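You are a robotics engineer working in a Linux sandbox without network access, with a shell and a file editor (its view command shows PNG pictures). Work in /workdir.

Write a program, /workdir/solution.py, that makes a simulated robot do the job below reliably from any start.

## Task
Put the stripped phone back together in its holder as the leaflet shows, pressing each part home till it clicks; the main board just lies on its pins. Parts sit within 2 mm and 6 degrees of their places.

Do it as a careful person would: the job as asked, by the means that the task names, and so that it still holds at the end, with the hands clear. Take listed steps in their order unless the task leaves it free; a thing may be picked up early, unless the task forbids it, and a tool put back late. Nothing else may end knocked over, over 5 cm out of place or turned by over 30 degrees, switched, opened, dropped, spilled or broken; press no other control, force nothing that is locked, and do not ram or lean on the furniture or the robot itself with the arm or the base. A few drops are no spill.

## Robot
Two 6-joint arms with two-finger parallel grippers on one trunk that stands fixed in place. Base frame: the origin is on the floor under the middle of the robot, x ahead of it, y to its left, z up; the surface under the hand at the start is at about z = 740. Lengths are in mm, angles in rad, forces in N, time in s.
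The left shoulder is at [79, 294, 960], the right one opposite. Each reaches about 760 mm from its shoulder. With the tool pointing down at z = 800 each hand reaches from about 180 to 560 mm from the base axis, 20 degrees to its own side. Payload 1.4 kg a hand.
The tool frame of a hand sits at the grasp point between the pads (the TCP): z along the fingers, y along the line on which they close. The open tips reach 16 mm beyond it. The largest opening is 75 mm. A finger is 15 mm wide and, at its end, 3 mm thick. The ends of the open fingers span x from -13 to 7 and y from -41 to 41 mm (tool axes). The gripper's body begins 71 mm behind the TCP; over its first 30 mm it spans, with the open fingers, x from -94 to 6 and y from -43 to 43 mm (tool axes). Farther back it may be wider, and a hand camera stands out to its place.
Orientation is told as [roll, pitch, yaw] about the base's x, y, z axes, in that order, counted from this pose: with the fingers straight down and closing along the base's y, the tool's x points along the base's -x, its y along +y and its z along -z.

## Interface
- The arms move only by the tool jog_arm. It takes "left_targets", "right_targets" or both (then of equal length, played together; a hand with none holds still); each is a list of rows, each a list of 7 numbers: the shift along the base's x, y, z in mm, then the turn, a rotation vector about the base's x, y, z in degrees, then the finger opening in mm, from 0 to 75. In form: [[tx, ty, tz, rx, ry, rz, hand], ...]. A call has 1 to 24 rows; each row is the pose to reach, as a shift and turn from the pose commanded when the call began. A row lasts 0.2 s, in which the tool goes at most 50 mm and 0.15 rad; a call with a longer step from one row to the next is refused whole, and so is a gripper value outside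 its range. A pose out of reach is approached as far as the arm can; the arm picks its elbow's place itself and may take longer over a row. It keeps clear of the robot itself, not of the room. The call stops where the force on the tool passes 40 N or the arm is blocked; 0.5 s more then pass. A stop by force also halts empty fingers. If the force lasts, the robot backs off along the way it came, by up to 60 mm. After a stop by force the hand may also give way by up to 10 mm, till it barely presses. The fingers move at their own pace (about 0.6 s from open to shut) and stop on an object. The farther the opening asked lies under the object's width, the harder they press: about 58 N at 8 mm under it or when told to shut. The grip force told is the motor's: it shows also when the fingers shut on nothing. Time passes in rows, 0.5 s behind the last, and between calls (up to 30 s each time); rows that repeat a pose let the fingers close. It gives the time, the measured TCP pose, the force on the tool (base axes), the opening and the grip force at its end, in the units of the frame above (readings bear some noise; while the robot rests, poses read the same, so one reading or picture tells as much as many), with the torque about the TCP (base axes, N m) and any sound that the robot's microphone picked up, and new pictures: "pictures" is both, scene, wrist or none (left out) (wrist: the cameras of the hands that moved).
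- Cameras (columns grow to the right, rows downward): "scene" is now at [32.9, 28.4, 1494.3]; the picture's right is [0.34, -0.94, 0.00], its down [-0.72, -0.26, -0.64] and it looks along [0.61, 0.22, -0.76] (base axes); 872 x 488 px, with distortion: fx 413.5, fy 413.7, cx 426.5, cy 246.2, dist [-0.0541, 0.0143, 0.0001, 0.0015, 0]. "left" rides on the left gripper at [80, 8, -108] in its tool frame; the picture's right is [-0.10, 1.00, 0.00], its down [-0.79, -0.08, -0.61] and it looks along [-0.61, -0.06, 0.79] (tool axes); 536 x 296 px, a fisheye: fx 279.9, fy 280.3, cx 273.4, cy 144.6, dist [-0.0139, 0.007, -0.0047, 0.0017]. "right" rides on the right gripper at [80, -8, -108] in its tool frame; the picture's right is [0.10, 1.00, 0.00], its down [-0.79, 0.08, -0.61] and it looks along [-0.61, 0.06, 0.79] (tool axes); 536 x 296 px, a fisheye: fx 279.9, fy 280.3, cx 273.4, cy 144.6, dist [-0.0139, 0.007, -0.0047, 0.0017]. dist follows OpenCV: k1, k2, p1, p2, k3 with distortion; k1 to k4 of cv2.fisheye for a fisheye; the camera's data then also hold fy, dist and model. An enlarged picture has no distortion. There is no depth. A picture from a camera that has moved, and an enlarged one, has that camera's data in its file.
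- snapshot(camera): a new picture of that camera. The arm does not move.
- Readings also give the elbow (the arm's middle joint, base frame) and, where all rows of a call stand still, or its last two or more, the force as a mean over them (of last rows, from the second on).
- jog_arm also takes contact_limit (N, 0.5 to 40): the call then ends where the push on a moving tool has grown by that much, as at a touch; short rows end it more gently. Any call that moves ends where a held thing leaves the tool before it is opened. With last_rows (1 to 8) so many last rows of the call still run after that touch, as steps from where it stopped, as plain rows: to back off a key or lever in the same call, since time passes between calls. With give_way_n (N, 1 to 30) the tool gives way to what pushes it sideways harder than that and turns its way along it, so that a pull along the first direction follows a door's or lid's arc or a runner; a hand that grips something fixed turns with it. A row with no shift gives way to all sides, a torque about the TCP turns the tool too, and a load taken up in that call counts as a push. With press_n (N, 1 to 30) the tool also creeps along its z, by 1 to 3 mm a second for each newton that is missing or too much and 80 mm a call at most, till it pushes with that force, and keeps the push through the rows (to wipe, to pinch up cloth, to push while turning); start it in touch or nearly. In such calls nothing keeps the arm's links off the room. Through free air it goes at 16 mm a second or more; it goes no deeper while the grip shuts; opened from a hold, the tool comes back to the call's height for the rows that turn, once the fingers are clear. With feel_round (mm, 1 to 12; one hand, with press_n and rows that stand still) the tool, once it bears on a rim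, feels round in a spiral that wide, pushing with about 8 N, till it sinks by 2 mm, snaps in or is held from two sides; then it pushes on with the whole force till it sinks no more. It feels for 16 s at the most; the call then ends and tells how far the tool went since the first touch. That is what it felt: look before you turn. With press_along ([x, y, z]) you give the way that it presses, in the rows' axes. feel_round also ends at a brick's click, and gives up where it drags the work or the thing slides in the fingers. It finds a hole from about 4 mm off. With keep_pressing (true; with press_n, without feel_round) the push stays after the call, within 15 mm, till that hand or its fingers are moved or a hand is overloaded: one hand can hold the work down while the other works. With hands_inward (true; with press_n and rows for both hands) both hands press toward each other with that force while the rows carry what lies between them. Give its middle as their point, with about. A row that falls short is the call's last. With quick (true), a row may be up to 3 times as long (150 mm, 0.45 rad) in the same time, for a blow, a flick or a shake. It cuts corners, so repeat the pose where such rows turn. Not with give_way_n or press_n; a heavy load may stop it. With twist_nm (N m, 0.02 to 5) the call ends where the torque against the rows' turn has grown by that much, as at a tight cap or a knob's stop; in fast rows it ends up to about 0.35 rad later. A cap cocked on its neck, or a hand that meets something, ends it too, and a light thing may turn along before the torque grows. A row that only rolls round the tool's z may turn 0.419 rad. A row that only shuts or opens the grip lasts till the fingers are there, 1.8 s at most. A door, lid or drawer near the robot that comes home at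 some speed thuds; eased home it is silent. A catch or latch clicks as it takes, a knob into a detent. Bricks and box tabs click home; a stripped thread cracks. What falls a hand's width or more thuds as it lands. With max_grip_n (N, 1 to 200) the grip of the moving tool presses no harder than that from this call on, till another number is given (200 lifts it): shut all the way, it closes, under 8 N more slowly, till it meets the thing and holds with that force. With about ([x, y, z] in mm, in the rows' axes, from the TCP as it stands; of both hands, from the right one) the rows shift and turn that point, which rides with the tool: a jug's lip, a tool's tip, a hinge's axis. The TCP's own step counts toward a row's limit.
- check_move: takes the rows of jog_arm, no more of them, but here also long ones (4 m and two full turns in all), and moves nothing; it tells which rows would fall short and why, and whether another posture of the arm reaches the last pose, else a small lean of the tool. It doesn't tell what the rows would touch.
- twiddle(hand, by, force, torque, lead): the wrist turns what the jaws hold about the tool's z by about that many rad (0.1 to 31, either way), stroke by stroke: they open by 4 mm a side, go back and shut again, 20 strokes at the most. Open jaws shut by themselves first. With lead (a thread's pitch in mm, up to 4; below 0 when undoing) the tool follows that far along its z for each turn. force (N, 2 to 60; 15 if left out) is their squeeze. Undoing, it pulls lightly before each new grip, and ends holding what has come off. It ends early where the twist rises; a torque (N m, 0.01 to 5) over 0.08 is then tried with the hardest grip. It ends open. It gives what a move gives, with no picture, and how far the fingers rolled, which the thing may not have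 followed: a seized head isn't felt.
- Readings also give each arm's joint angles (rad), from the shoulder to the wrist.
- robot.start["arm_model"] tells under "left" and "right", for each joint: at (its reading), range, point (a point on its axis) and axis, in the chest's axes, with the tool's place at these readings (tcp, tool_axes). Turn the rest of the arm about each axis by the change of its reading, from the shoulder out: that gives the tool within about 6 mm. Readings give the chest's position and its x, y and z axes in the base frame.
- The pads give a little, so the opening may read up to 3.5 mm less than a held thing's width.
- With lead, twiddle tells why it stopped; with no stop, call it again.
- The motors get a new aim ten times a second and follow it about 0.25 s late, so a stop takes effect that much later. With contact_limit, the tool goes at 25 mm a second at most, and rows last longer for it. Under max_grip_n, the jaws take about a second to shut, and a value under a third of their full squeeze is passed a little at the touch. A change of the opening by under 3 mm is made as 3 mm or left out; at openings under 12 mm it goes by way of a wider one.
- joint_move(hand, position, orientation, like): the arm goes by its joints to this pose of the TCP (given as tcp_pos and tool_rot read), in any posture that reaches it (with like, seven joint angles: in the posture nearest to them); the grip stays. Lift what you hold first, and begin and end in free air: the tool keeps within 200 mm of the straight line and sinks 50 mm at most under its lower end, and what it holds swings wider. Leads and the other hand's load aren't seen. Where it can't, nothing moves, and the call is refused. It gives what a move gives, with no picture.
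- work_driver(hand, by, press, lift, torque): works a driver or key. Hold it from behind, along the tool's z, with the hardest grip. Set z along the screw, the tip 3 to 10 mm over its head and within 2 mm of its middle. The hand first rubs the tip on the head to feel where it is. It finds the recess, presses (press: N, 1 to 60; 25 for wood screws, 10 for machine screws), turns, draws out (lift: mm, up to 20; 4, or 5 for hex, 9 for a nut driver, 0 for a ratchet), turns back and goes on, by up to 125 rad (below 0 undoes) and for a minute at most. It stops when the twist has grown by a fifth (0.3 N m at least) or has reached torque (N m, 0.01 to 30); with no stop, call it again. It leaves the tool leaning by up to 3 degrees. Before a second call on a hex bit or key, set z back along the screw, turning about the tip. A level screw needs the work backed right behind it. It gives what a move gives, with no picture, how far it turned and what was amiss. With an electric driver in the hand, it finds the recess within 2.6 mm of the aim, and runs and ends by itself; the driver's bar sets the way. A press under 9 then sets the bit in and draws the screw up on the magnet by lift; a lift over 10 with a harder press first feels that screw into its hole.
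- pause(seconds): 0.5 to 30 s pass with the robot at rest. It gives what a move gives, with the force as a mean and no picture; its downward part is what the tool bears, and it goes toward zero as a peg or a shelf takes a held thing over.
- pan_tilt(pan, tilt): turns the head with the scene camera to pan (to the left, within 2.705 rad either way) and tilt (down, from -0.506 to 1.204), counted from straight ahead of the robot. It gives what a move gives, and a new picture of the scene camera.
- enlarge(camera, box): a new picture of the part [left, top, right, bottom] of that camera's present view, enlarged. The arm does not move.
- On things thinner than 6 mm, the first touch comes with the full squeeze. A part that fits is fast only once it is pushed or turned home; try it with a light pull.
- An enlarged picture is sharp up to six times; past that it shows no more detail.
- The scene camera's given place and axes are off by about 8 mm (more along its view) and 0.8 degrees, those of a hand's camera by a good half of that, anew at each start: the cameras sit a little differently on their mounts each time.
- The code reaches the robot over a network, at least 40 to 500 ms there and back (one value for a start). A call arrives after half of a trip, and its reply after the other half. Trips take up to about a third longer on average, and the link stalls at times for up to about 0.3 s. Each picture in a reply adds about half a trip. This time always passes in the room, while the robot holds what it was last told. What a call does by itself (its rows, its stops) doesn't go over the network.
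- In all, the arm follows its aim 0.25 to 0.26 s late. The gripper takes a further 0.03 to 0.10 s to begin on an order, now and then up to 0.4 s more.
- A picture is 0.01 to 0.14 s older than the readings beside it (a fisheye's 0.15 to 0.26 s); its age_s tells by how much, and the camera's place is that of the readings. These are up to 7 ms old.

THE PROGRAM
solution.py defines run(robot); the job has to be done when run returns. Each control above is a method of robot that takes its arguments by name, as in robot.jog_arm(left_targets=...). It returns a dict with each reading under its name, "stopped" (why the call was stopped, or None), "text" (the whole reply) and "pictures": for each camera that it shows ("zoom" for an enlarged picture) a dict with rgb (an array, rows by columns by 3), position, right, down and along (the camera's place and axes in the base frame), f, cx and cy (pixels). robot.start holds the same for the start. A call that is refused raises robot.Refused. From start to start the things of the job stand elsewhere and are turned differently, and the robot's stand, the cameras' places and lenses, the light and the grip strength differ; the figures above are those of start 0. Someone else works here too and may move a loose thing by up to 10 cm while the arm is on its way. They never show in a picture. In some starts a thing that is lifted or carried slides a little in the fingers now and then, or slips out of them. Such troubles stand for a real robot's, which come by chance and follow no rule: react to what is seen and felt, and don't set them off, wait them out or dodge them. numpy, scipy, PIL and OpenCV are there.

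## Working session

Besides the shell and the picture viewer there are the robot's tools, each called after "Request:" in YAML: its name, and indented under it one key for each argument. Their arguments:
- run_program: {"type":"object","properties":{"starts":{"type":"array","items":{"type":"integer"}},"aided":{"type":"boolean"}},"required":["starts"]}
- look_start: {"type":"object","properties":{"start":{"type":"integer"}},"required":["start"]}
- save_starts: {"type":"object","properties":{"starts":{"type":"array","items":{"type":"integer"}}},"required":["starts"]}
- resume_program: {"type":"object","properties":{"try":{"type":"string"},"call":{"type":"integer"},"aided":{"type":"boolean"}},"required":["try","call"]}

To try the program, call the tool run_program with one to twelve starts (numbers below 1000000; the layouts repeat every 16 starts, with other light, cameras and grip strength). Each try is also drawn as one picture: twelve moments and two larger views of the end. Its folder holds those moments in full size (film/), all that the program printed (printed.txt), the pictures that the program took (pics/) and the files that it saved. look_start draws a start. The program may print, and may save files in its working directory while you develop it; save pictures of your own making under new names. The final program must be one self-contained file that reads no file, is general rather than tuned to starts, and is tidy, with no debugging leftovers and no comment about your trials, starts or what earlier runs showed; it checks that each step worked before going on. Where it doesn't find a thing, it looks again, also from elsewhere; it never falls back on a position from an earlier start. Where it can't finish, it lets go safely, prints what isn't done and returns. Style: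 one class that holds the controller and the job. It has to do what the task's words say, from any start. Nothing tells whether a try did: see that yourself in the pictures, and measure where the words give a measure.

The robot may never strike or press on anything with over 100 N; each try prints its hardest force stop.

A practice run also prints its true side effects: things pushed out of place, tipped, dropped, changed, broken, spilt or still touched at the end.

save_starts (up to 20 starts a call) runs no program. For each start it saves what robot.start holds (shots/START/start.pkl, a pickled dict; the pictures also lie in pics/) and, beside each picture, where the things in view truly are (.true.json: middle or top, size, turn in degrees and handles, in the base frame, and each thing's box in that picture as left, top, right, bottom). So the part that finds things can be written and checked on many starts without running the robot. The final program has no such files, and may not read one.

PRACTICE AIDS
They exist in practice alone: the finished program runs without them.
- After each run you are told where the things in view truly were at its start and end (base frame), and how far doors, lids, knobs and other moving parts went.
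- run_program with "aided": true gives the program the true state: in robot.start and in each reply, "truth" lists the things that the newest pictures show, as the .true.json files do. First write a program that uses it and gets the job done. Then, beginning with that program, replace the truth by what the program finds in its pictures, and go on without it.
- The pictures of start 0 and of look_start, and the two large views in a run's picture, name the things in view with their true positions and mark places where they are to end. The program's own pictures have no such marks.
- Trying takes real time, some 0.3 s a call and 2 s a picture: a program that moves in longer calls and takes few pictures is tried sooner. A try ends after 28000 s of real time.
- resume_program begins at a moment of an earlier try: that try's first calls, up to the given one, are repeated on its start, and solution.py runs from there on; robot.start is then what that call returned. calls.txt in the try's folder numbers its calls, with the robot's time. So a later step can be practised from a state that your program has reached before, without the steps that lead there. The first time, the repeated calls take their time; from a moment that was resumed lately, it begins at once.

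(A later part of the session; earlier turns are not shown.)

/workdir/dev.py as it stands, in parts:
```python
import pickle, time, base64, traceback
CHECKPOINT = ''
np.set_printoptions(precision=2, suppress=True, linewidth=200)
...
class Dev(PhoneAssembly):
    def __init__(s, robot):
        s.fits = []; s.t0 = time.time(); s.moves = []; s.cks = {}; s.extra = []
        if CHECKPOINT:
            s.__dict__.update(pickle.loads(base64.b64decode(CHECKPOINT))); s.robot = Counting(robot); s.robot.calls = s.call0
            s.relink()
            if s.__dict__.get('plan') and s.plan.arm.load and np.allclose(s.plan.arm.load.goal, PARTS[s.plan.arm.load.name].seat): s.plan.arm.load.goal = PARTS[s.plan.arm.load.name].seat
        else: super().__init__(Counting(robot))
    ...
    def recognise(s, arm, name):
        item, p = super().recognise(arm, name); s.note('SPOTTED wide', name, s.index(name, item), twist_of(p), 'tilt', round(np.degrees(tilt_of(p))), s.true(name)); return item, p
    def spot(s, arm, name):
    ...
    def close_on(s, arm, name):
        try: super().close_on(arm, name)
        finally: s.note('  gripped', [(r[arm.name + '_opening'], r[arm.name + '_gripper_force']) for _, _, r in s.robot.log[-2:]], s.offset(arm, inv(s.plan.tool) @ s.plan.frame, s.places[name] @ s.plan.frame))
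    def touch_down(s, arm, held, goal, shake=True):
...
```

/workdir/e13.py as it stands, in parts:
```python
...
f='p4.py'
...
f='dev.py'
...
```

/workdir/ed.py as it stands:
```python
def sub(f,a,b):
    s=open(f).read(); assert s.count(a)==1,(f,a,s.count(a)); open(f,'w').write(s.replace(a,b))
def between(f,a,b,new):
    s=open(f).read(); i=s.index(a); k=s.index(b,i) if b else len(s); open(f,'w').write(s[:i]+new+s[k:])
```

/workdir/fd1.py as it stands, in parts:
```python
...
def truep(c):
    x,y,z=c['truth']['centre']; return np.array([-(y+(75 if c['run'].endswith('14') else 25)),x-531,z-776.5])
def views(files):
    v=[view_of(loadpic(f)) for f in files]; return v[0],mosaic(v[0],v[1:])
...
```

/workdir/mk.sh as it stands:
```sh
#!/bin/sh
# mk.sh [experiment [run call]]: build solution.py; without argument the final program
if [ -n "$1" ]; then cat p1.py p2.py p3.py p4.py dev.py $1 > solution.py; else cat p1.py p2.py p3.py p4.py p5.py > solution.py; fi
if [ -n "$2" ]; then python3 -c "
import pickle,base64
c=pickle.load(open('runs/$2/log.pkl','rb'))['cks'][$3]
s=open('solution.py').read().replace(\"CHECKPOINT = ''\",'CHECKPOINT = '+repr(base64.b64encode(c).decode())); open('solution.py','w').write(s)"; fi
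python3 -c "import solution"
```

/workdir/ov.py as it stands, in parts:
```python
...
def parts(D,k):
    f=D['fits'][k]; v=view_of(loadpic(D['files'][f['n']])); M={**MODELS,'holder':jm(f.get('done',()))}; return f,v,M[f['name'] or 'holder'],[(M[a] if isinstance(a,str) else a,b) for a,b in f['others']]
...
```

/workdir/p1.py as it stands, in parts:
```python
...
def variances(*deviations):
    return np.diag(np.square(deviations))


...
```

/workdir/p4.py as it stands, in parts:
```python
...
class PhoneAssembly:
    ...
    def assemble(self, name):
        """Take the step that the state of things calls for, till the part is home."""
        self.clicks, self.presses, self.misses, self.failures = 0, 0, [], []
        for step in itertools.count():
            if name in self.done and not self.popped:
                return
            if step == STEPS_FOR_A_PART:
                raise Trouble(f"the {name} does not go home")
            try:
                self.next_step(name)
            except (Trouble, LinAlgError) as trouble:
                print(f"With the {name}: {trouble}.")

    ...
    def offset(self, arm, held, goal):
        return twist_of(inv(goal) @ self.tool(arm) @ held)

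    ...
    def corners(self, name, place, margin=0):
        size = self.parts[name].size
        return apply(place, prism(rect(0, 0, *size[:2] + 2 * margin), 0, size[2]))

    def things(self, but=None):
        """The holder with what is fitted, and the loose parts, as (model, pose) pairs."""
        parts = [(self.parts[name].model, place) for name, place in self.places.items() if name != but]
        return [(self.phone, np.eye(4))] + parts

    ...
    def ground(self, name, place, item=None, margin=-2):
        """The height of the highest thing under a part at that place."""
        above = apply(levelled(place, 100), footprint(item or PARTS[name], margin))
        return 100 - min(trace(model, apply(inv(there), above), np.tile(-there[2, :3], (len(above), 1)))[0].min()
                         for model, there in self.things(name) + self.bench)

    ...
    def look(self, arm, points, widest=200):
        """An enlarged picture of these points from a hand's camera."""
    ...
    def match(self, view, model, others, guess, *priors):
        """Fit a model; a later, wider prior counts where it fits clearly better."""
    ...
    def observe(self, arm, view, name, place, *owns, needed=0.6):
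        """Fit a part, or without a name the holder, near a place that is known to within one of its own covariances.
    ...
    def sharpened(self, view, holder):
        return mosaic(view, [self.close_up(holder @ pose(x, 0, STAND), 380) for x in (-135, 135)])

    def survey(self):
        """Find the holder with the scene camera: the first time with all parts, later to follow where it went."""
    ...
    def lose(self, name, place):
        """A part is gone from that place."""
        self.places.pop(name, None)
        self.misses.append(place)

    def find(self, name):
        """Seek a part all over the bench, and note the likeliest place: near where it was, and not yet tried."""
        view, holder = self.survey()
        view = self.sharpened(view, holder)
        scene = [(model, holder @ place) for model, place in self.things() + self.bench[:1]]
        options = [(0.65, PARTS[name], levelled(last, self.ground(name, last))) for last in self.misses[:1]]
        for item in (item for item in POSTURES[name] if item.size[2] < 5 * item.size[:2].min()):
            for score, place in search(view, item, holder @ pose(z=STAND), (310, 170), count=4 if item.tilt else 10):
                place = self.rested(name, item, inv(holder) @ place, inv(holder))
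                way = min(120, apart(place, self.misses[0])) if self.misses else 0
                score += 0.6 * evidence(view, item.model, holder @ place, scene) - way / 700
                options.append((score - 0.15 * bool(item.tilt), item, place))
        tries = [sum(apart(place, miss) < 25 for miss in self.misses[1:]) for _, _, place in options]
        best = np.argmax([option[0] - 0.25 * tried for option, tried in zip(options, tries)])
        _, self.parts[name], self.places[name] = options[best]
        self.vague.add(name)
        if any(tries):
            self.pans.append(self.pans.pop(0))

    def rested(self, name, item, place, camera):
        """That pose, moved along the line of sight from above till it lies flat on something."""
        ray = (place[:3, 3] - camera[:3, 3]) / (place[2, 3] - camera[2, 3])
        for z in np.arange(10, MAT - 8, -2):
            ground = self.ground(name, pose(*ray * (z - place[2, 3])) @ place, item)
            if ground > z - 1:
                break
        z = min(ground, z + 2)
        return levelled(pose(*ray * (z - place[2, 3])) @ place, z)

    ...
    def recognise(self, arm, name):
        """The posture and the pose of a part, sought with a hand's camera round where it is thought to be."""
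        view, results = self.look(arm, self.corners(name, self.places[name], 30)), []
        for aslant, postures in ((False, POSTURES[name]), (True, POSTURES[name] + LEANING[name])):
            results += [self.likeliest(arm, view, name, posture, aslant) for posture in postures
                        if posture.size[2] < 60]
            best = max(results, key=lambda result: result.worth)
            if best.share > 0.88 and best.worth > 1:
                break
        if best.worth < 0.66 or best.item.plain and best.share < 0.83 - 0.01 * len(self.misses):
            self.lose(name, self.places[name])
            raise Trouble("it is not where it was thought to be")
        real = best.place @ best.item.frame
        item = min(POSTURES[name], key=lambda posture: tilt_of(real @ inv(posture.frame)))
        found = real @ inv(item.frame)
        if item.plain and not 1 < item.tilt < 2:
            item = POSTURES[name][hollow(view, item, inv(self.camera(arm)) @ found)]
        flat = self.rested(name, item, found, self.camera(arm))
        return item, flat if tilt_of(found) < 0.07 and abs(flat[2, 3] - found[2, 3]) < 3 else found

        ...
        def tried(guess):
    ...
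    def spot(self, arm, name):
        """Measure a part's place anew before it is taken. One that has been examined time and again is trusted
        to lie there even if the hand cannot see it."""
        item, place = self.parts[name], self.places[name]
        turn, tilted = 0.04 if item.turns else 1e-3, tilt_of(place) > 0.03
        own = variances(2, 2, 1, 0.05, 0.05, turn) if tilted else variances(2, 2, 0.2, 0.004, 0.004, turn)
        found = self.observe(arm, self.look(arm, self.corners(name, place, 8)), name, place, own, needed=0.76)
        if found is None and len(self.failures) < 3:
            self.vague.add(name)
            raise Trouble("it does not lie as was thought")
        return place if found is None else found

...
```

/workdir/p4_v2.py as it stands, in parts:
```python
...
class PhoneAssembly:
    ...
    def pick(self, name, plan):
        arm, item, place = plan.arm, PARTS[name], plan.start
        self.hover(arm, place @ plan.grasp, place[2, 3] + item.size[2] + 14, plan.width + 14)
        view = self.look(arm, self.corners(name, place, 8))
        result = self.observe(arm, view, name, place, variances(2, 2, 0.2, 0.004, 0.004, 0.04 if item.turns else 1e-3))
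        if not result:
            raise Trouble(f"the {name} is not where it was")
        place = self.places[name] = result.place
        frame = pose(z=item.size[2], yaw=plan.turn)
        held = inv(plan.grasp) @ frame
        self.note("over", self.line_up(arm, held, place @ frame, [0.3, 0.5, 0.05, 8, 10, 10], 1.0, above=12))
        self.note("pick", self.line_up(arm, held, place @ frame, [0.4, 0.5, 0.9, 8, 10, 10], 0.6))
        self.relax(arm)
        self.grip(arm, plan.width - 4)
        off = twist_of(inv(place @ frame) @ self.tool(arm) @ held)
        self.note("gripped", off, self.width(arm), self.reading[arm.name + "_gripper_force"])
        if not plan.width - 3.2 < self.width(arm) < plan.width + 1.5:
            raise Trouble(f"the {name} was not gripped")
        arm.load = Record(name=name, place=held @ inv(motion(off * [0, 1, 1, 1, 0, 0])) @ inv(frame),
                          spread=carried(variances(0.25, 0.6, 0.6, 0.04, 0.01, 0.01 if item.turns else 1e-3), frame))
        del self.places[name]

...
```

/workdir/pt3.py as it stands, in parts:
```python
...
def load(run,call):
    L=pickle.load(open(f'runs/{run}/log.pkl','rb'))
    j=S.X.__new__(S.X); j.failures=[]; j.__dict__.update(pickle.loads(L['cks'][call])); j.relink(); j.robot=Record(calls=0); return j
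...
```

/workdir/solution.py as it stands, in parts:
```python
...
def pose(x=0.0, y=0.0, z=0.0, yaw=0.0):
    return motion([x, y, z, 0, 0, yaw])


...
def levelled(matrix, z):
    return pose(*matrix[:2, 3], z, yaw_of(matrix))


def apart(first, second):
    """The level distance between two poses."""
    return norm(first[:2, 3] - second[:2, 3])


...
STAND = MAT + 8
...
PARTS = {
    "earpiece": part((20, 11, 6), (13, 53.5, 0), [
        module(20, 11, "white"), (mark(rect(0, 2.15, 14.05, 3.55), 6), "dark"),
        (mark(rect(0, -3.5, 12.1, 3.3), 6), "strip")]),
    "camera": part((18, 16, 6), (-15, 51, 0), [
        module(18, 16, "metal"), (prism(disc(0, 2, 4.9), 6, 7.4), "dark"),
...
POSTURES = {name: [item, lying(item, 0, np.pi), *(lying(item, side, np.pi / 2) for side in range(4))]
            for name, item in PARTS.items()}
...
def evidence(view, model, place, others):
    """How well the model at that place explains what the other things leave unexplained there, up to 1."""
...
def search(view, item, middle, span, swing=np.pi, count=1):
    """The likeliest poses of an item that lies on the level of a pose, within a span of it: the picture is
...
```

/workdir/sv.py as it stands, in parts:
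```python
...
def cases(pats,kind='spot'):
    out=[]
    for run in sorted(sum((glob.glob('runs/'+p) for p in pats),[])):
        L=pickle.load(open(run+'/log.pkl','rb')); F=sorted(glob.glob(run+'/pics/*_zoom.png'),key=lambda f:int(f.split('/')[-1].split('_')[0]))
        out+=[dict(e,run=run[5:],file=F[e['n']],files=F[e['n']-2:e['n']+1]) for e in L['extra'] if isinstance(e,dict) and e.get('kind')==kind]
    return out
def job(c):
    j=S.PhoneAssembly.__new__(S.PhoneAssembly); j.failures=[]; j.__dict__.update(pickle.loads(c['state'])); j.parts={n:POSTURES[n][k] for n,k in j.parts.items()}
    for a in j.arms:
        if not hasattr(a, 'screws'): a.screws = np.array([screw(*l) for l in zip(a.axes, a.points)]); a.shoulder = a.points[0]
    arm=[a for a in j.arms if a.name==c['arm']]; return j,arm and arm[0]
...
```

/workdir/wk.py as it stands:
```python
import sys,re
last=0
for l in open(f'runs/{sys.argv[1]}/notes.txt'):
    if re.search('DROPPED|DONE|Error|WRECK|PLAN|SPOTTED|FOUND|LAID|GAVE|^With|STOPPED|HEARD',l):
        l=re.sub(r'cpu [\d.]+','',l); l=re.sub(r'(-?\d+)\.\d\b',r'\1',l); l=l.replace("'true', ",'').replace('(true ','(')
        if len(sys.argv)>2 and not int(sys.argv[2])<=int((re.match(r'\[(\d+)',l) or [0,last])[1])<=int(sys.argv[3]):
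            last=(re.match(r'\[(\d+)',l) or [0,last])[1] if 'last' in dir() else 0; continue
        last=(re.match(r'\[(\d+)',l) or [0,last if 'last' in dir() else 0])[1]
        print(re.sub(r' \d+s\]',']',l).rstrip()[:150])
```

```bash
cd /workdir && for s in 1 2 5 7 9 12 14; do echo == $s; python3 wk.py 043_start$s | grep -v "FOUND\|^With.*dropped\|SPOTTED [a-v]\|HEARD" | sed -n '/DROPPED/,$p' | sed 's/from .* to /to /; s/SPOTTED wide/SEEN/; s/posture/p/' | cut -c1-125 | grep -v "PLAN.*p 0  to \[0 "; done
```

```text
== 1
[265] DROPPED main board row 8 13 [-46 31 50 4 -2 2]
With the main board: it is not where it was thought to be.
With the main board: it is not where it was thought to be.
[291] SEEN main board 0 [-76 31 -30 0 0 1] tilt 0 ([562, 51, 748] -88.00 0 [746, 750])
With the shield: it does not lie as was thought.
[347] SEEN shield 1 [-118 22 -31 -0 0 30] tilt 0 ([553, 91, 748] -60.00 180 [746, 750])
[347] PLAN shield left 0 18 2.11 p 1  to [-120 -80 -30 0 0 -20]
[370] SEEN shield 1 [-122 -81 -30 0 0 -19] tilt 0 ([450, 96, 748] -109.00 180 [746, 750])
[370] PLAN shield right 0 -42 0.55 p 1 LANDS 2 to [-115 -67 -18 89 -15 -15]
With the shield: it does not lie as was thought.
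[380] SEEN shield 1 [-123 -81 -30 0 0 160] tilt 0 ([450, 96, 748] -109.00 180 [746, 750])
[380] PLAN shield right 0 -42 1.04 p 1 LANDS 2 to [-115 -67 -18 89 -15 -15]
[408] SEEN shield 2 [-118 -72 -30 0 0 -21] tilt 0 ([459, 93, 755] 69.00 90 [746, 764])
[408] PLAN shield left 90 -6 0.11 p 2 LANDS 0 to [-113 -72 -24 58 -21 -36]
With the shield: it is not where it was thought to be.
[436] SEEN shield 0 [-122 -78 -30 0 0 -42] tilt 0 ([451, 93, 748] 48.00 0 [746, 750])
[449] DROPPED shield row 2 13 [-97 -34 45 9 -0 -38]
With the shield: it is not where it was thought to be.
[465] SEEN shield 0 [-147 -60 -30 0 0 -40] tilt 0 ([470, 117, 748] 49.00 0 [746, 750])
[526] DROPPED battery row 7 8 [-6 -7 22 0 1 1]
[534] SEEN battery 1 [6 8 7 0 0 -42] tilt 0 ([546, -40, 788] -138.00 12 [777, 798])
[534] PLAN battery right 0 -42 2.09 p 1 LANDS 0 to [177 -44 11 96 -55 -40]
With the battery: it does not lie as was thought.
[544] SEEN battery 0 [12 17 6 15 2 -48] tilt 15 ([546, -40, 788] -138.00 12 [777, 798])
With the battery: it does not lie as was thought.
[551] SEEN battery 0 [13 18 7 10 5 -48] tilt 12 ([546, -40, 788] -138.00 12 [777, 798])
[608] DROPPED back cover row 2 10 [-186 70 34 6 -2 0]
[616] SEEN back cover 0 [-194 49 -30 0 0 0] tilt 0 ([581, 164, 751] -90.00 0 [746, 756])
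[661] DONE 9
== 2
[321] DROPPED main board row 2 13 [-153 -24 49 7 -5 7]
[329] SEEN main board 0 [-175 -53 -27 -27 -1 5] tilt 27 ([479, 150, 753] -84.00 28 [746, 760])
[378] DROPPED shield row 7 8 [-7 33 17 0 1 1]
With the shield: it is not where it was thought to be.
With the shield: it is not where it was thought to be.
[403] SEEN shield 1 [-64 39 -30 0 0 59] tilt 0 ([571, 40, 748] -30.00 180 [746, 750])
[403] PLAN shield left 270 42 2.71 p 1  to [-140 -80 -30 0 0 40]
With the shield: it is not where it was thought to be.
[435] SEEN shield 1 [-140 -78 -30 0 0 42] tilt 0 ([453, 115, 748] -48.00 180 [746, 750])
[435] PLAN shield left 0 -42 0.50 p 1 LANDS 2 to [-131 -30 -18 86 -31 -31]
With the shield: it does not lie as was thought.
[441] SEEN shield 1 [-141 -78 -30 0 0 -137] tilt 0 ([453, 115, 748] -48.00 180 [746, 750])
[441] PLAN shield left 0 -42 1.00 p 1 LANDS 2 to [-131 -30 -18 86 -31 -31]
[464] SEEN shield 2 [-136 -30 -30 0 0 -38] tilt 0 ([501, 111, 755] 52.00 90 [746, 764])
[464] PLAN shield left 270 -6 0.11 p 2 LANDS 0 to [-133 -32 -24 58 -21 -36]
[485] SEEN shield 0 [-141 -42 -30 0 0 -38] tilt 0 ([490, 116, 748] 51.00 0 [746, 750])
[543] DROPPED battery row 4 8 [59 28 50 4 3 -5]
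[551] SEEN battery 0 [132 46 -27 1 10 -11] tilt 11 ([578, -156, 753] -101.00 11 [746, 761])
[551] PLAN battery right 270 -26 0.08 p 0  to [160 -40 -30 0 0 0]
[574] SEEN battery 0 [160 -40 -30 0 0 0] tilt 0 ([492, -184, 749] -90.00 0 [746, 753])
[635] DROPPED back cover row 7 9 [12 6 50 1 -3 -1]
[643] SEEN back cover 1 [-89 72 -26 -2 9 4] tilt 10 ([601, 63, 758] 94.00 171 [745, 770])
[643] PLAN back cover left 0 42 3.24 p 1  to [140 -80 -30 0 0 -40]
[673] SEEN back cover 1 [139 -83 -30 0 0 -39] tilt 0 ([451, -165, 751] 51.00 180 [746, 756])
[673] PLAN back cover right 180 -30 0.33 p 1 LANDS 0 to [194 -38 37 -44 -121 88]
With the back cover: it does not lie as was thought.
[681] SEEN back cover 1 [140 -83 -30 0 0 -39] tilt 0 ([451, -165, 751] 51.00 180 [746, 756])
[681] PLAN back cover right 180 -30 0.82 p 1 LANDS 0 to [194 -38 37 -44 -121 88]
With the back cover: it does not lie as was thought.
[689] SEEN back cover 1 [140 -82 -30 0 0 -39] tilt 0 ([451, -165, 751] 51.00 180 [746, 756])
[689] PLAN back cover right 0 42 0.98 p 1 LANDS 0 to [206 -53 33 -61 -106 77]
[712] SEEN back cover 0 [155 -77 -30 0 0 -59] tilt 0 ([454, -179, 751] -150.00 0 [746, 756])
[725] STOPPED stopped in row 6 (right hand): the held thing left the tool; the commanded pose is now the measured one [74, 31
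With the back cover: it has slipped out of the fingers.
[735] SEEN back cover 0 [130 -49 -30 -0 -0 -66] tilt 0 ([484, -156, 751] -157.00 0 [746, 756])
[777] DONE 9
== 5
[300] DROPPED main board row 11 13 [6 38 51 2 -2 -0]
[309] SEEN main board 0 [-8 36 5 10 6 8] tilt 12 ([564, -16, 785] -81.00 14 [778, 792])
[350] DROPPED shield row 6 8 [4 42 52 8 -2 1]
[360] SEEN shield 0 [-69 71 -30 0 0 69] tilt 0 ([602, 45, 748] 160.00 0 [746, 750])
[414] DROPPED battery row 4 8 [61 27 50 5 3 -4]
[422] SEEN battery 0 [115 43 -25 6 1 -6] tilt 6 ([574, -142, 754] -96.00 8 [746, 762])
[477] DROPPED back cover row 7 10 [-18 29 54 4 -4 -1]
[486] SEEN back cover 0 [-58 51 -22 -2 -13 -3] tilt 13 ([582, 35, 760] -93.00 13 [746, 774])
[486] PLAN back cover left 0 30 3.51 p 0  to [-160 60 -30 0 0 0]
[512] SEEN back cover 0 [-161 57 -30 0 0 -0] tilt 0 ([589, 134, 751] -91.00 0 [746, 756])
[563] DONE 9
== 7
[266] DROPPED main board row 2 13 [-152 -22 47 7 -4 9]
[274] SEEN main board 0 [-174 -49 -27 -25 -2 7] tilt 25 ([482, 147, 752] -83.00 24 [746, 758])
[326] DROPPED shield row 5 8 [-14 38 50 3 -3 7]
[335] SEEN shield 0 [-76 43 -30 0 0 -75] tilt 0 ([574, 50, 748] 14.00 0 [746, 750])
[394] DROPPED battery row 6 8 [-11 -1 48 4 3 1]
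[402] SEEN battery 0 [86 61 -26 9 -7 -74] tilt 12 ([591, -110, 755] -165.00 12 [746, 763])
[402] PLAN battery right 90 38 2.72 p 0  to [160 -40 -30 0 0 0]
[425] SEEN battery 0 [160 -42 -30 0 0 -0] tilt 0 ([491, -183, 749] -90.00 0 [746, 753])
[477] DROPPED back cover row 4 10 [-109 64 55 7 -4 -1]
[485] SEEN back cover 0 [-181 70 -30 0 0 1] tilt 0 ([602, 154, 751] -89.00 0 [746, 756])
[541] DONE 9
== 9
[283] DROPPED main board row 2 13 [-154 -23 48 8 -4 8]
[291] SEEN main board 0 [-173 -49 -27 -23 -2 10] tilt 23 ([483, 147, 752] -80.00 23 [746, 758])
[341] DROPPED shield row 2 8 [-103 21 35 4 0 26]
[350] SEEN shield 0 [-107 4 -21 -11 -9 31] tilt 15 ([536, 84, 758] -57.00 15 [752, 764])
[410] DROPPED battery row 2 8 [143 42 32 4 -0 -12]
[418] SEEN battery 0 [182 31 -22 0 0 -15] tilt 0 ([564, -207, 757] -105.00 0 [754, 761])
[475] DROPPED back cover row 2 9 [-148 66 38 6 -2 -1]
[483] SEEN back cover 0 [-186 52 -30 0 0 -0] tilt 0 ([585, 162, 751] -90.00 0 [746, 756])
[527] DONE 9
== 12
[263] DROPPED main board row 9 13 [-27 35 50 3 -2 1]
[272] SEEN main board 0 [-62 1 -30 0 0 -88] tilt 0 ([533, 37, 748] -179.00 0 [746, 750])
[315] DROPPED shield row 6 8 [4 39 51 5 -2 1]
[325] SEEN shield 1 [-60 42 -30 0 0 -91] tilt 0 ([573, 36, 748] 178.00 180 [746, 750])
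[325] PLAN shield left 0 42 1.03 p 1  to [-120 -80 -30 0 0 -20]
With the shield: it does not lie as was thought.
[332] SEEN shield 1 [-60 41 -30 0 0 -91] tilt 0 ([573, 36, 748] 178.00 180 [746, 750])
[332] PLAN shield left 0 42 1.50 p 1  to [-120 -80 -30 0 0 -20]
With the shield: it does not lie as was thought.
[340] SEEN shield 1 [-60 41 -30 0 0 -91] tilt 0 ([573, 36, 748] 178.00 180 [746, 750])
[340] PLAN shield left 0 42 2.01 p 1  to [-120 -80 -30 0 0 -20]
[365] SEEN shield 1 [-121 -79 -30 0 0 -20] tilt 0 ([452, 96, 748] -110.00 180 [746, 750])
[365] PLAN shield right 0 -42 0.50 p 1 LANDS 2 to [-115 -67 -18 89 -15 -15]
[395] SEEN shield 2 [-113 -72 -30 0 0 -19] tilt 0 ([460, 90, 755] 71.00 90 [746, 764])
[395] PLAN shield left 90 -6 0.11 p 2 LANDS 0 to [-113 -72 -24 58 -21 -36]
[418] SEEN shield 0 [-118 -83 -30 0 0 -43] tilt 0 ([450, 94, 748] 47.00 0 [746, 750])
[479] DROPPED battery row 8 10 [-6 -2 48 3 2 0]
[487] SEEN battery 1 [71 -2 -24 -0 18 11] tilt 18 ([529, -99, 757] 102.00 162 [746, 768])
[487] PLAN battery right 90 -6 -0.11 p 1  to [160 -80 -30 0 0 -40]
[515] SEEN battery 1 [161 -81 -30 0 0 -41] tilt 0 ([453, -185, 749] 48.00 180 [746, 753])
[515] PLAN battery right 0 -42 1.09 p 1 LANDS 0 to [181 -47 11 96 -55 -40]
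[542] SEEN battery 0 [151 -61 -30 0 0 -64] tilt 0 ([473, -176, 749] -154.00 0 [746, 753])
[599] DROPPED back cover row 2 10 [-182 70 38 7 2 0]
[607] SEEN back cover 0 [-184 67 -30 0 0 2] tilt 0 ([600, 158, 751] -88.00 0 [746, 756])
[657] DONE 9
== 14
[294] DROPPED main board row 7 9 [1 35 22 -3 0 -1]
[302] SEEN main board 0 [-56 19 -20 -0 -27 0] tilt 28 ([547, -19, 759] -90.00 28 [746, 772])
[302] PLAN main board left 270 18 0.75 p 0  to [-100 -80 -30 0 0 0]
[330] SEEN main board 0 [-102 -79 -30 0 0 -0] tilt 0 ([451, 27, 748] -90.00 0 [746, 750])
[380] DROPPED shield row 4 8 [-52 34 23 3 1 13]
[389] SEEN shield 1 [-91 34 -30 0 0 -7] tilt 0 ([566, 15, 748] -97.00 180 [746, 750])
[389] PLAN shield right 90 42 2.80 p 1 LANDS 0 to [170 -70 21 37 -102 27]
With the shield: it does not lie as was thought.
[401] SEEN shield 1 [-91 35 -31 -0 0 -7] tilt 0 ([566, 15, 748] -97.00 180 [746, 750])
[401] PLAN shield left 0 30 3.47 p 1  to [-120 -80 -30 0 0 -20]
With the shield: it does not lie as was thought.
[407] SEEN shield 1 [-91 36 -31 -0 0 -7] tilt 0 ([566, 15, 748] -97.00 180 [746, 750])
[407] PLAN shield right 0 42 3.30 p 1  to [-120 -80 -30 0 0 -20]
[437] SEEN shield 1 [-118 -78 -30 0 0 -20] tilt 0 ([454, 44, 748] -110.00 180 [746, 750])
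[437] PLAN shield right 0 -42 0.50 p 1 LANDS 2 to [-111 -70 -18 86 -31 -31]
With the shield: it is not where it was thought to be.
With the shield: it is not where it was thought to be.
[484] SEEN shield 2 [-115 -73 -30 0 0 -41] tilt 0 ([457, 39, 755] 49.00 90 [746, 764])
[484] PLAN shield left 90 -6 0.11 p 2 LANDS 0 to [-113 -72 -24 58 -21 -36]
[509] SEEN shield 0 [-120 -83 -30 0 0 -44] tilt 0 ([450, 45, 748] 46.00 0 [746, 750])
[589] DROPPED battery row 5 13 [104 40 48 6 3 -8]
[597] SEEN battery 0 [125 49 -27 0 12 -9] tilt 12 ([576, -202, 754] -100.00 12 [746, 762])
[597] PLAN battery right 270 -14 -0.29 p 0  to [159 -35 -30 0 0 0]
[626] SEEN battery 0 [158 -35 -30 0 0 -0] tilt 0 ([492, -234, 749] -91.00 0 [746, 753])
[687] DROPPED back cover row 5 15 [-174 39 32 0 -0 57]
[697] SEEN back cover 0 [-200 31 -30 0 0 67] tilt 0 ([557, 121, 751] -22.00 0 [746, 756])
[755] DONE 9
```

```bash
cd /workdir && python3 - <<'E'
import cv2,glob,numpy as np
def zs(r): return sorted(glob.glob(f'runs/{r}/pics/*_zoom.png'),key=lambda f:int(f.split('/')[-1].split('_')[0]))
a=[cv2.resize(cv2.imread(f),(450,450)) for f in zs('043_start4')[-2:]+zs('043_start3')[-2:]]
z=zs('043_start0'); big=[f for f in z if cv2.imread(f).shape[0]!=cv2.imread(f).shape[1]][-2]
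im=cv2.imread(big); print(im.shape); im=cv2.resize(im,(1800,int(1800*im.shape[0]/im.shape[1])))[150:800]
cv2.imwrite('pics/v.png',np.vstack([np.hstack(a),im]))
E
python3 - <<'E'
import pickle
for r,a in (('043_start4','right'),('043_start3','left')):
    L=pickle.load(open(f'/workdir/runs/{r}/log.pkl','rb'))['log']
    print([(x[2][a+'_opening'],round(x[2][a+'_tcp_pos'][2],1)) for x in L[-10:]])
E
```

```text
(487, 872, 3)
[(53.8, 804.5), (53.8, 804.6), (53.8, 797.6), (53.8, 799.4), (50.9, 799.5), (47.8, 799.3), (0.0, 802.8), (54.5, 802.8), (54.5, 816.7), (54.5, 975.3)]
[(56.1, 772.5), (56.1, 772.2), (56.1, 769.9), (55.8, 771.5), (35.6, 771.8), (32.5, 771.7), (0.0, 771.6), (36.0, 771.5), (36.0, 782.4), (36.0, 973.6)]
```

View /workdir/pics/v.png

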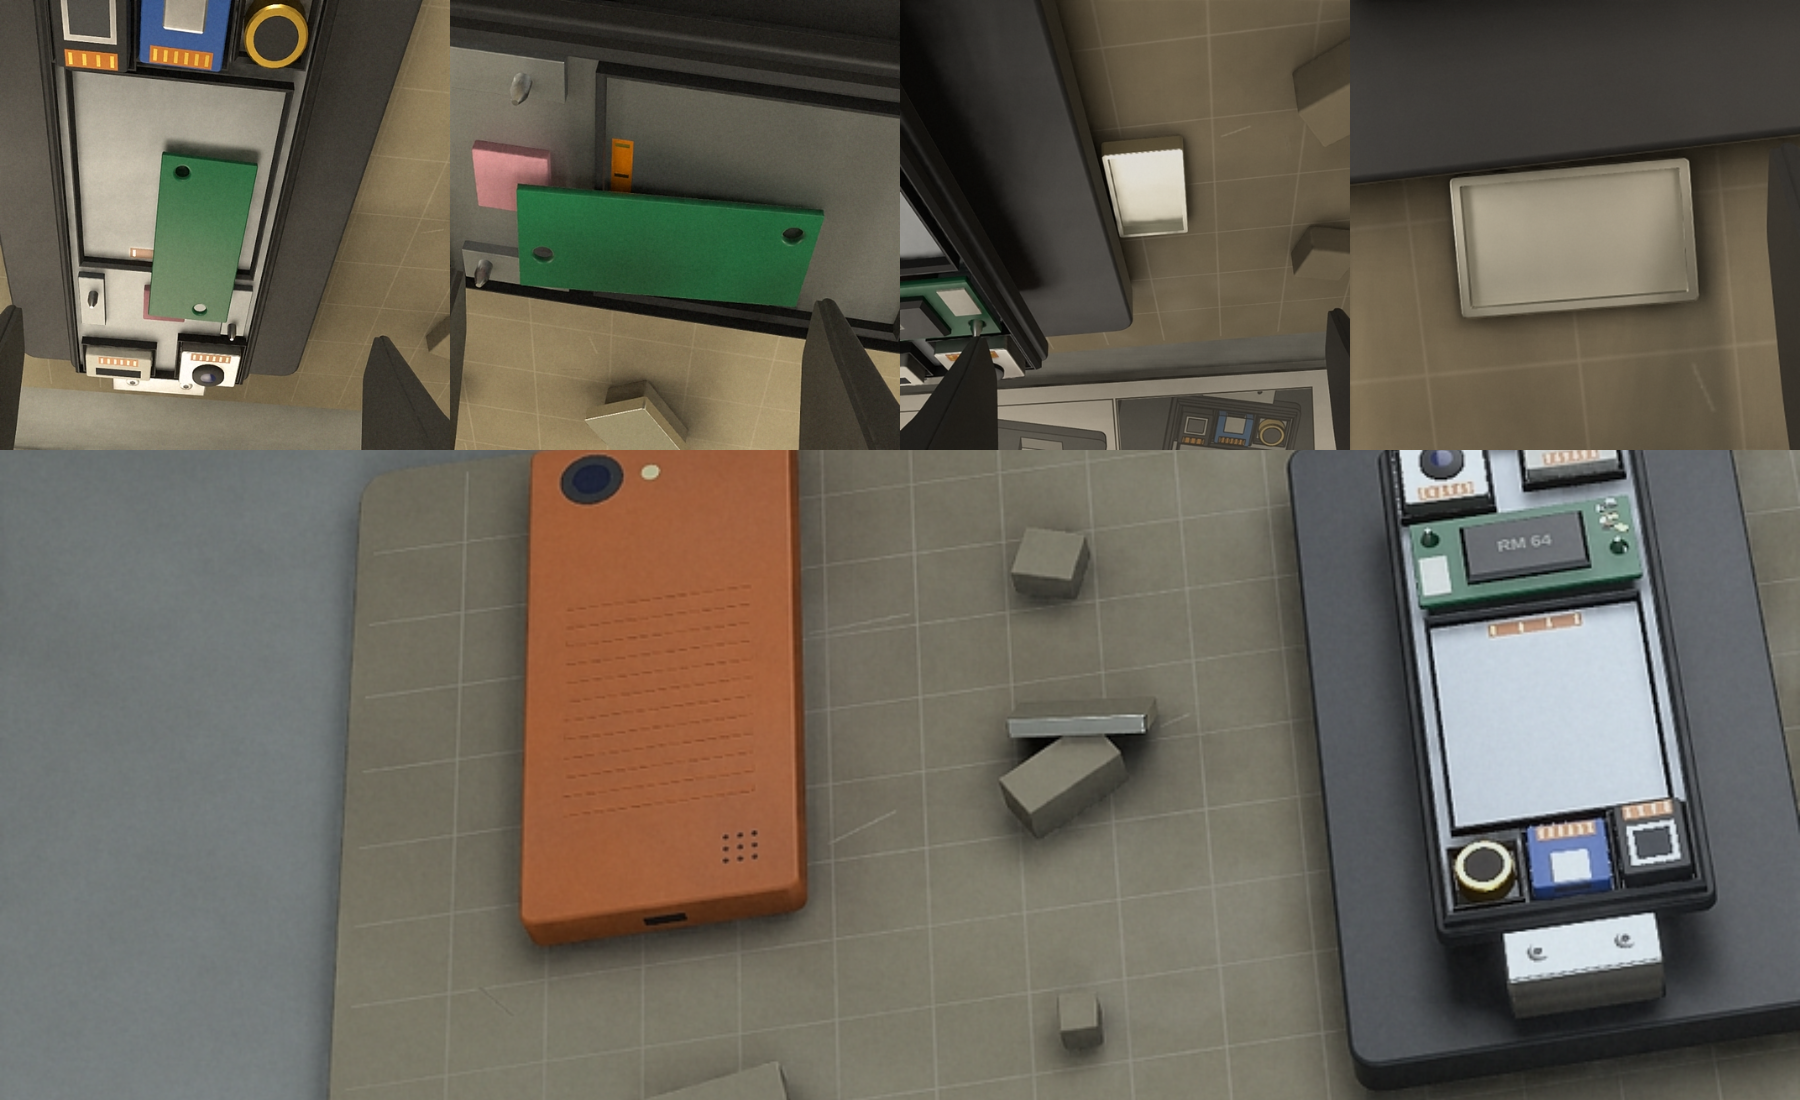

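```bash
cd /workdir && python3 - <<'E'
from ed import *
between('p4.py','''    def find(self, name):''','''    def rested(''','''    def find(self, name):
        """Seek a part all over the bench, and note the likeliest place: near where it was, and not yet tried.
        Where the head sees nothing like it, a hand's camera will scan the mat."""
        view, holder = self.survey()
        view, last = self.sharpened(view, holder), (self.misses or [PARTS[name].seat])[0]
        scene = [(model, holder @ place) for model, place in self.things() + self.bench[:1]]
        grid = [self.bench[0][1] @ pose(x, y) for x in range(-220, 221, 55) for y in range(-80, 90, 55)]
        options = [(0.65, PARTS[name], levelled(spot, self.ground(name, spot))) for spot in [last, *grid]]
        for item in (item for item in POSTURES[name] if item.size[2] < 5 * item.size[:2].min()):
            for score, place in search(view, item, holder @ pose(z=STAND), (310, 170), count=4 if item.tilt else 10):
                place = self.rested(name, item, inv(holder) @ place, inv(holder))
                score += 0.6 * evidence(view, item.model, holder @ place, scene) - 0.15 * bool(item.tilt)
                options.append((score, item, place))

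        def promise(option):
            score, _, place = option
            tries = sum(apart(place, miss) < 25 for miss in self.misses[1:])
            return score - np.sqrt(apart(place, last)) / 65 - 0.35 * tries

        _, self.parts[name], self.places[name] = max(options, key=promise)
        self.vague.add(name)
        if len(self.misses) > 1:
            self.pans.append(self.pans.pop(0))

''')
sub('p4.py','''best.item.plain and best.share < 0.83 - 0.01 * len(self.misses):''','''best.item.plain and min(best.share, best.worth) < 0.82:''')
sub('p4.py','''        found = self.observe(arm, self.look(arm, self.corners(name, place, 8)), name, place, own, needed=0.76)
        if found is None and len(self.failures) < 3:''','''        view = self.look(arm, self.corners(name, place, 8))
        found = self.observe(arm, view, name, place, own, needed=0.6 if item.tilt and item.wall else 0.76)
        if found is None and sum(apart(there, place) < 50 for _, there in self.failures) < 3:''')
sub('dev.py',""" for _, _, r in s.robot.log[-2:]], s.offset(arm, inv(s.plan.tool) @ s.plan.frame, s.places[name] @ s.plan.frame))""",""" for _, _, r in s.robot.log[-4:]])""")
sub('dev.py',"""s.__dict__.update(pickle.loads(base64.b64decode(CHECKPOINT)));""","""s.__dict__.update(min((pickle.loads(base64.b64decode(c)) for c in CHECKPOINT.split()), key=lambda d: abs(d['reading']['time'] - robot.start['time'])));""")
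E
cat > mkr.py <<'E'
# mkr.py experiment run:call ... : dev build with several checkpoints
import sys,os,pickle,base64
os.system('./mk.sh '+sys.argv[1])
cs=[pickle.load(open(f'runs/{a.split(":")[0]}/log.pkl','rb'))['cks'][int(a.split(':')[1])] for a in sys.argv[2:]]
s=open('solution.py').read().replace("CHECKPOINT = ''",'CHECKPOINT = '+repr(' '.join(base64.b64encode(c).decode() for c in cs))); open('solution.py','w').write(s)
E
grep -- "-- step" runs/043_start0/notes.txt | tail -22 | head -3;  grep -- "-- step" runs/043_start3/notes.txt | tail -7;  grep -- "-- step" runs/043_start4/notes.txt | tail -3; sed -n '323,326p;384,386p' runs/043_start0/calls.txt | cut -c1-100; grep -n "CHECKPOINT" dev.py | cut -c1-80
```

```text
[323 476s] -- step shield
[329 484s] -- step shield
[333 506s] -- step shield
[381 564s] -- step shield
[384 584s] -- step shield
[387 606s] -- step shield
[390 612s] -- step shield
[394 635s] -- step shield
[398 643s] -- step shield
    s.keep(); s.note('-- step', name); super().next_step(name)
[305 477s] -- step main board
[308 487s] -- step main board
    s.keep(); s.note('-- step', name); super().next_step(name)
323 476.5 s jog_arm
324 481.9 s jog_arm
325 482.7 s jog_arm
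326 483.8 s pan_tilt
384 736.3 s jog_arm
385 736.4 s enlarge
386 753.2 s jog_arm
4:CHECKPOINT = ''
32:        if CHECKPOINT:
33:            s.__dict__.update(min((pickle.loads(base64.b64decode(c)) for c in
```

```bash
cd /workdir && python3 - <<'E'
from ed import *
sub('p4.py','except (Trouble, LinAlgError) as','except (Trouble, LinAlgError, cv2.error) as')
E
./mk.sh x10.py; cat > fd3.py <<'E'
from fd1 import *
C=cases(['043_start0'],'find'); c=[c for c in C if c['name']=='shield'][0]
j,arm=job(c); name='shield'; j.places.pop(name,None); small,view=views(c['files'])
holder=j.match(small,j.phone,[],inv(view.given)@j.landmark,variances(4, 4, 14, 0.015, 0.015, 0.06)).place
j.survey=lambda:(small,holder); j.sharpened=lambda *a:view; print(truep(c),j.misses[0][:3,3])
for k in range(8):
    t=time.time(); j.find(name); p=j.places[name]; print(p[:3,3].round(),round(time.time()-t,1)); j.lose(name,p)
E
OMP_NUM_THREADS=1 python3 fd3.py
```

```text
[-100.    19.   -23.5] [-52.14  33.11  25.55]
[-39. -68. -17.] 12.4
[-39.  61. -17.] 12.5
[-52.  33. -17.] 11.7
[ 39. -68. -17.] 10.7
[-55.  85. -17.] 11.9
[ 0. 30.  6.] 11.8
[-110.   30.  -30.] 12.1
[-55. -25. -17.] 12.3
```

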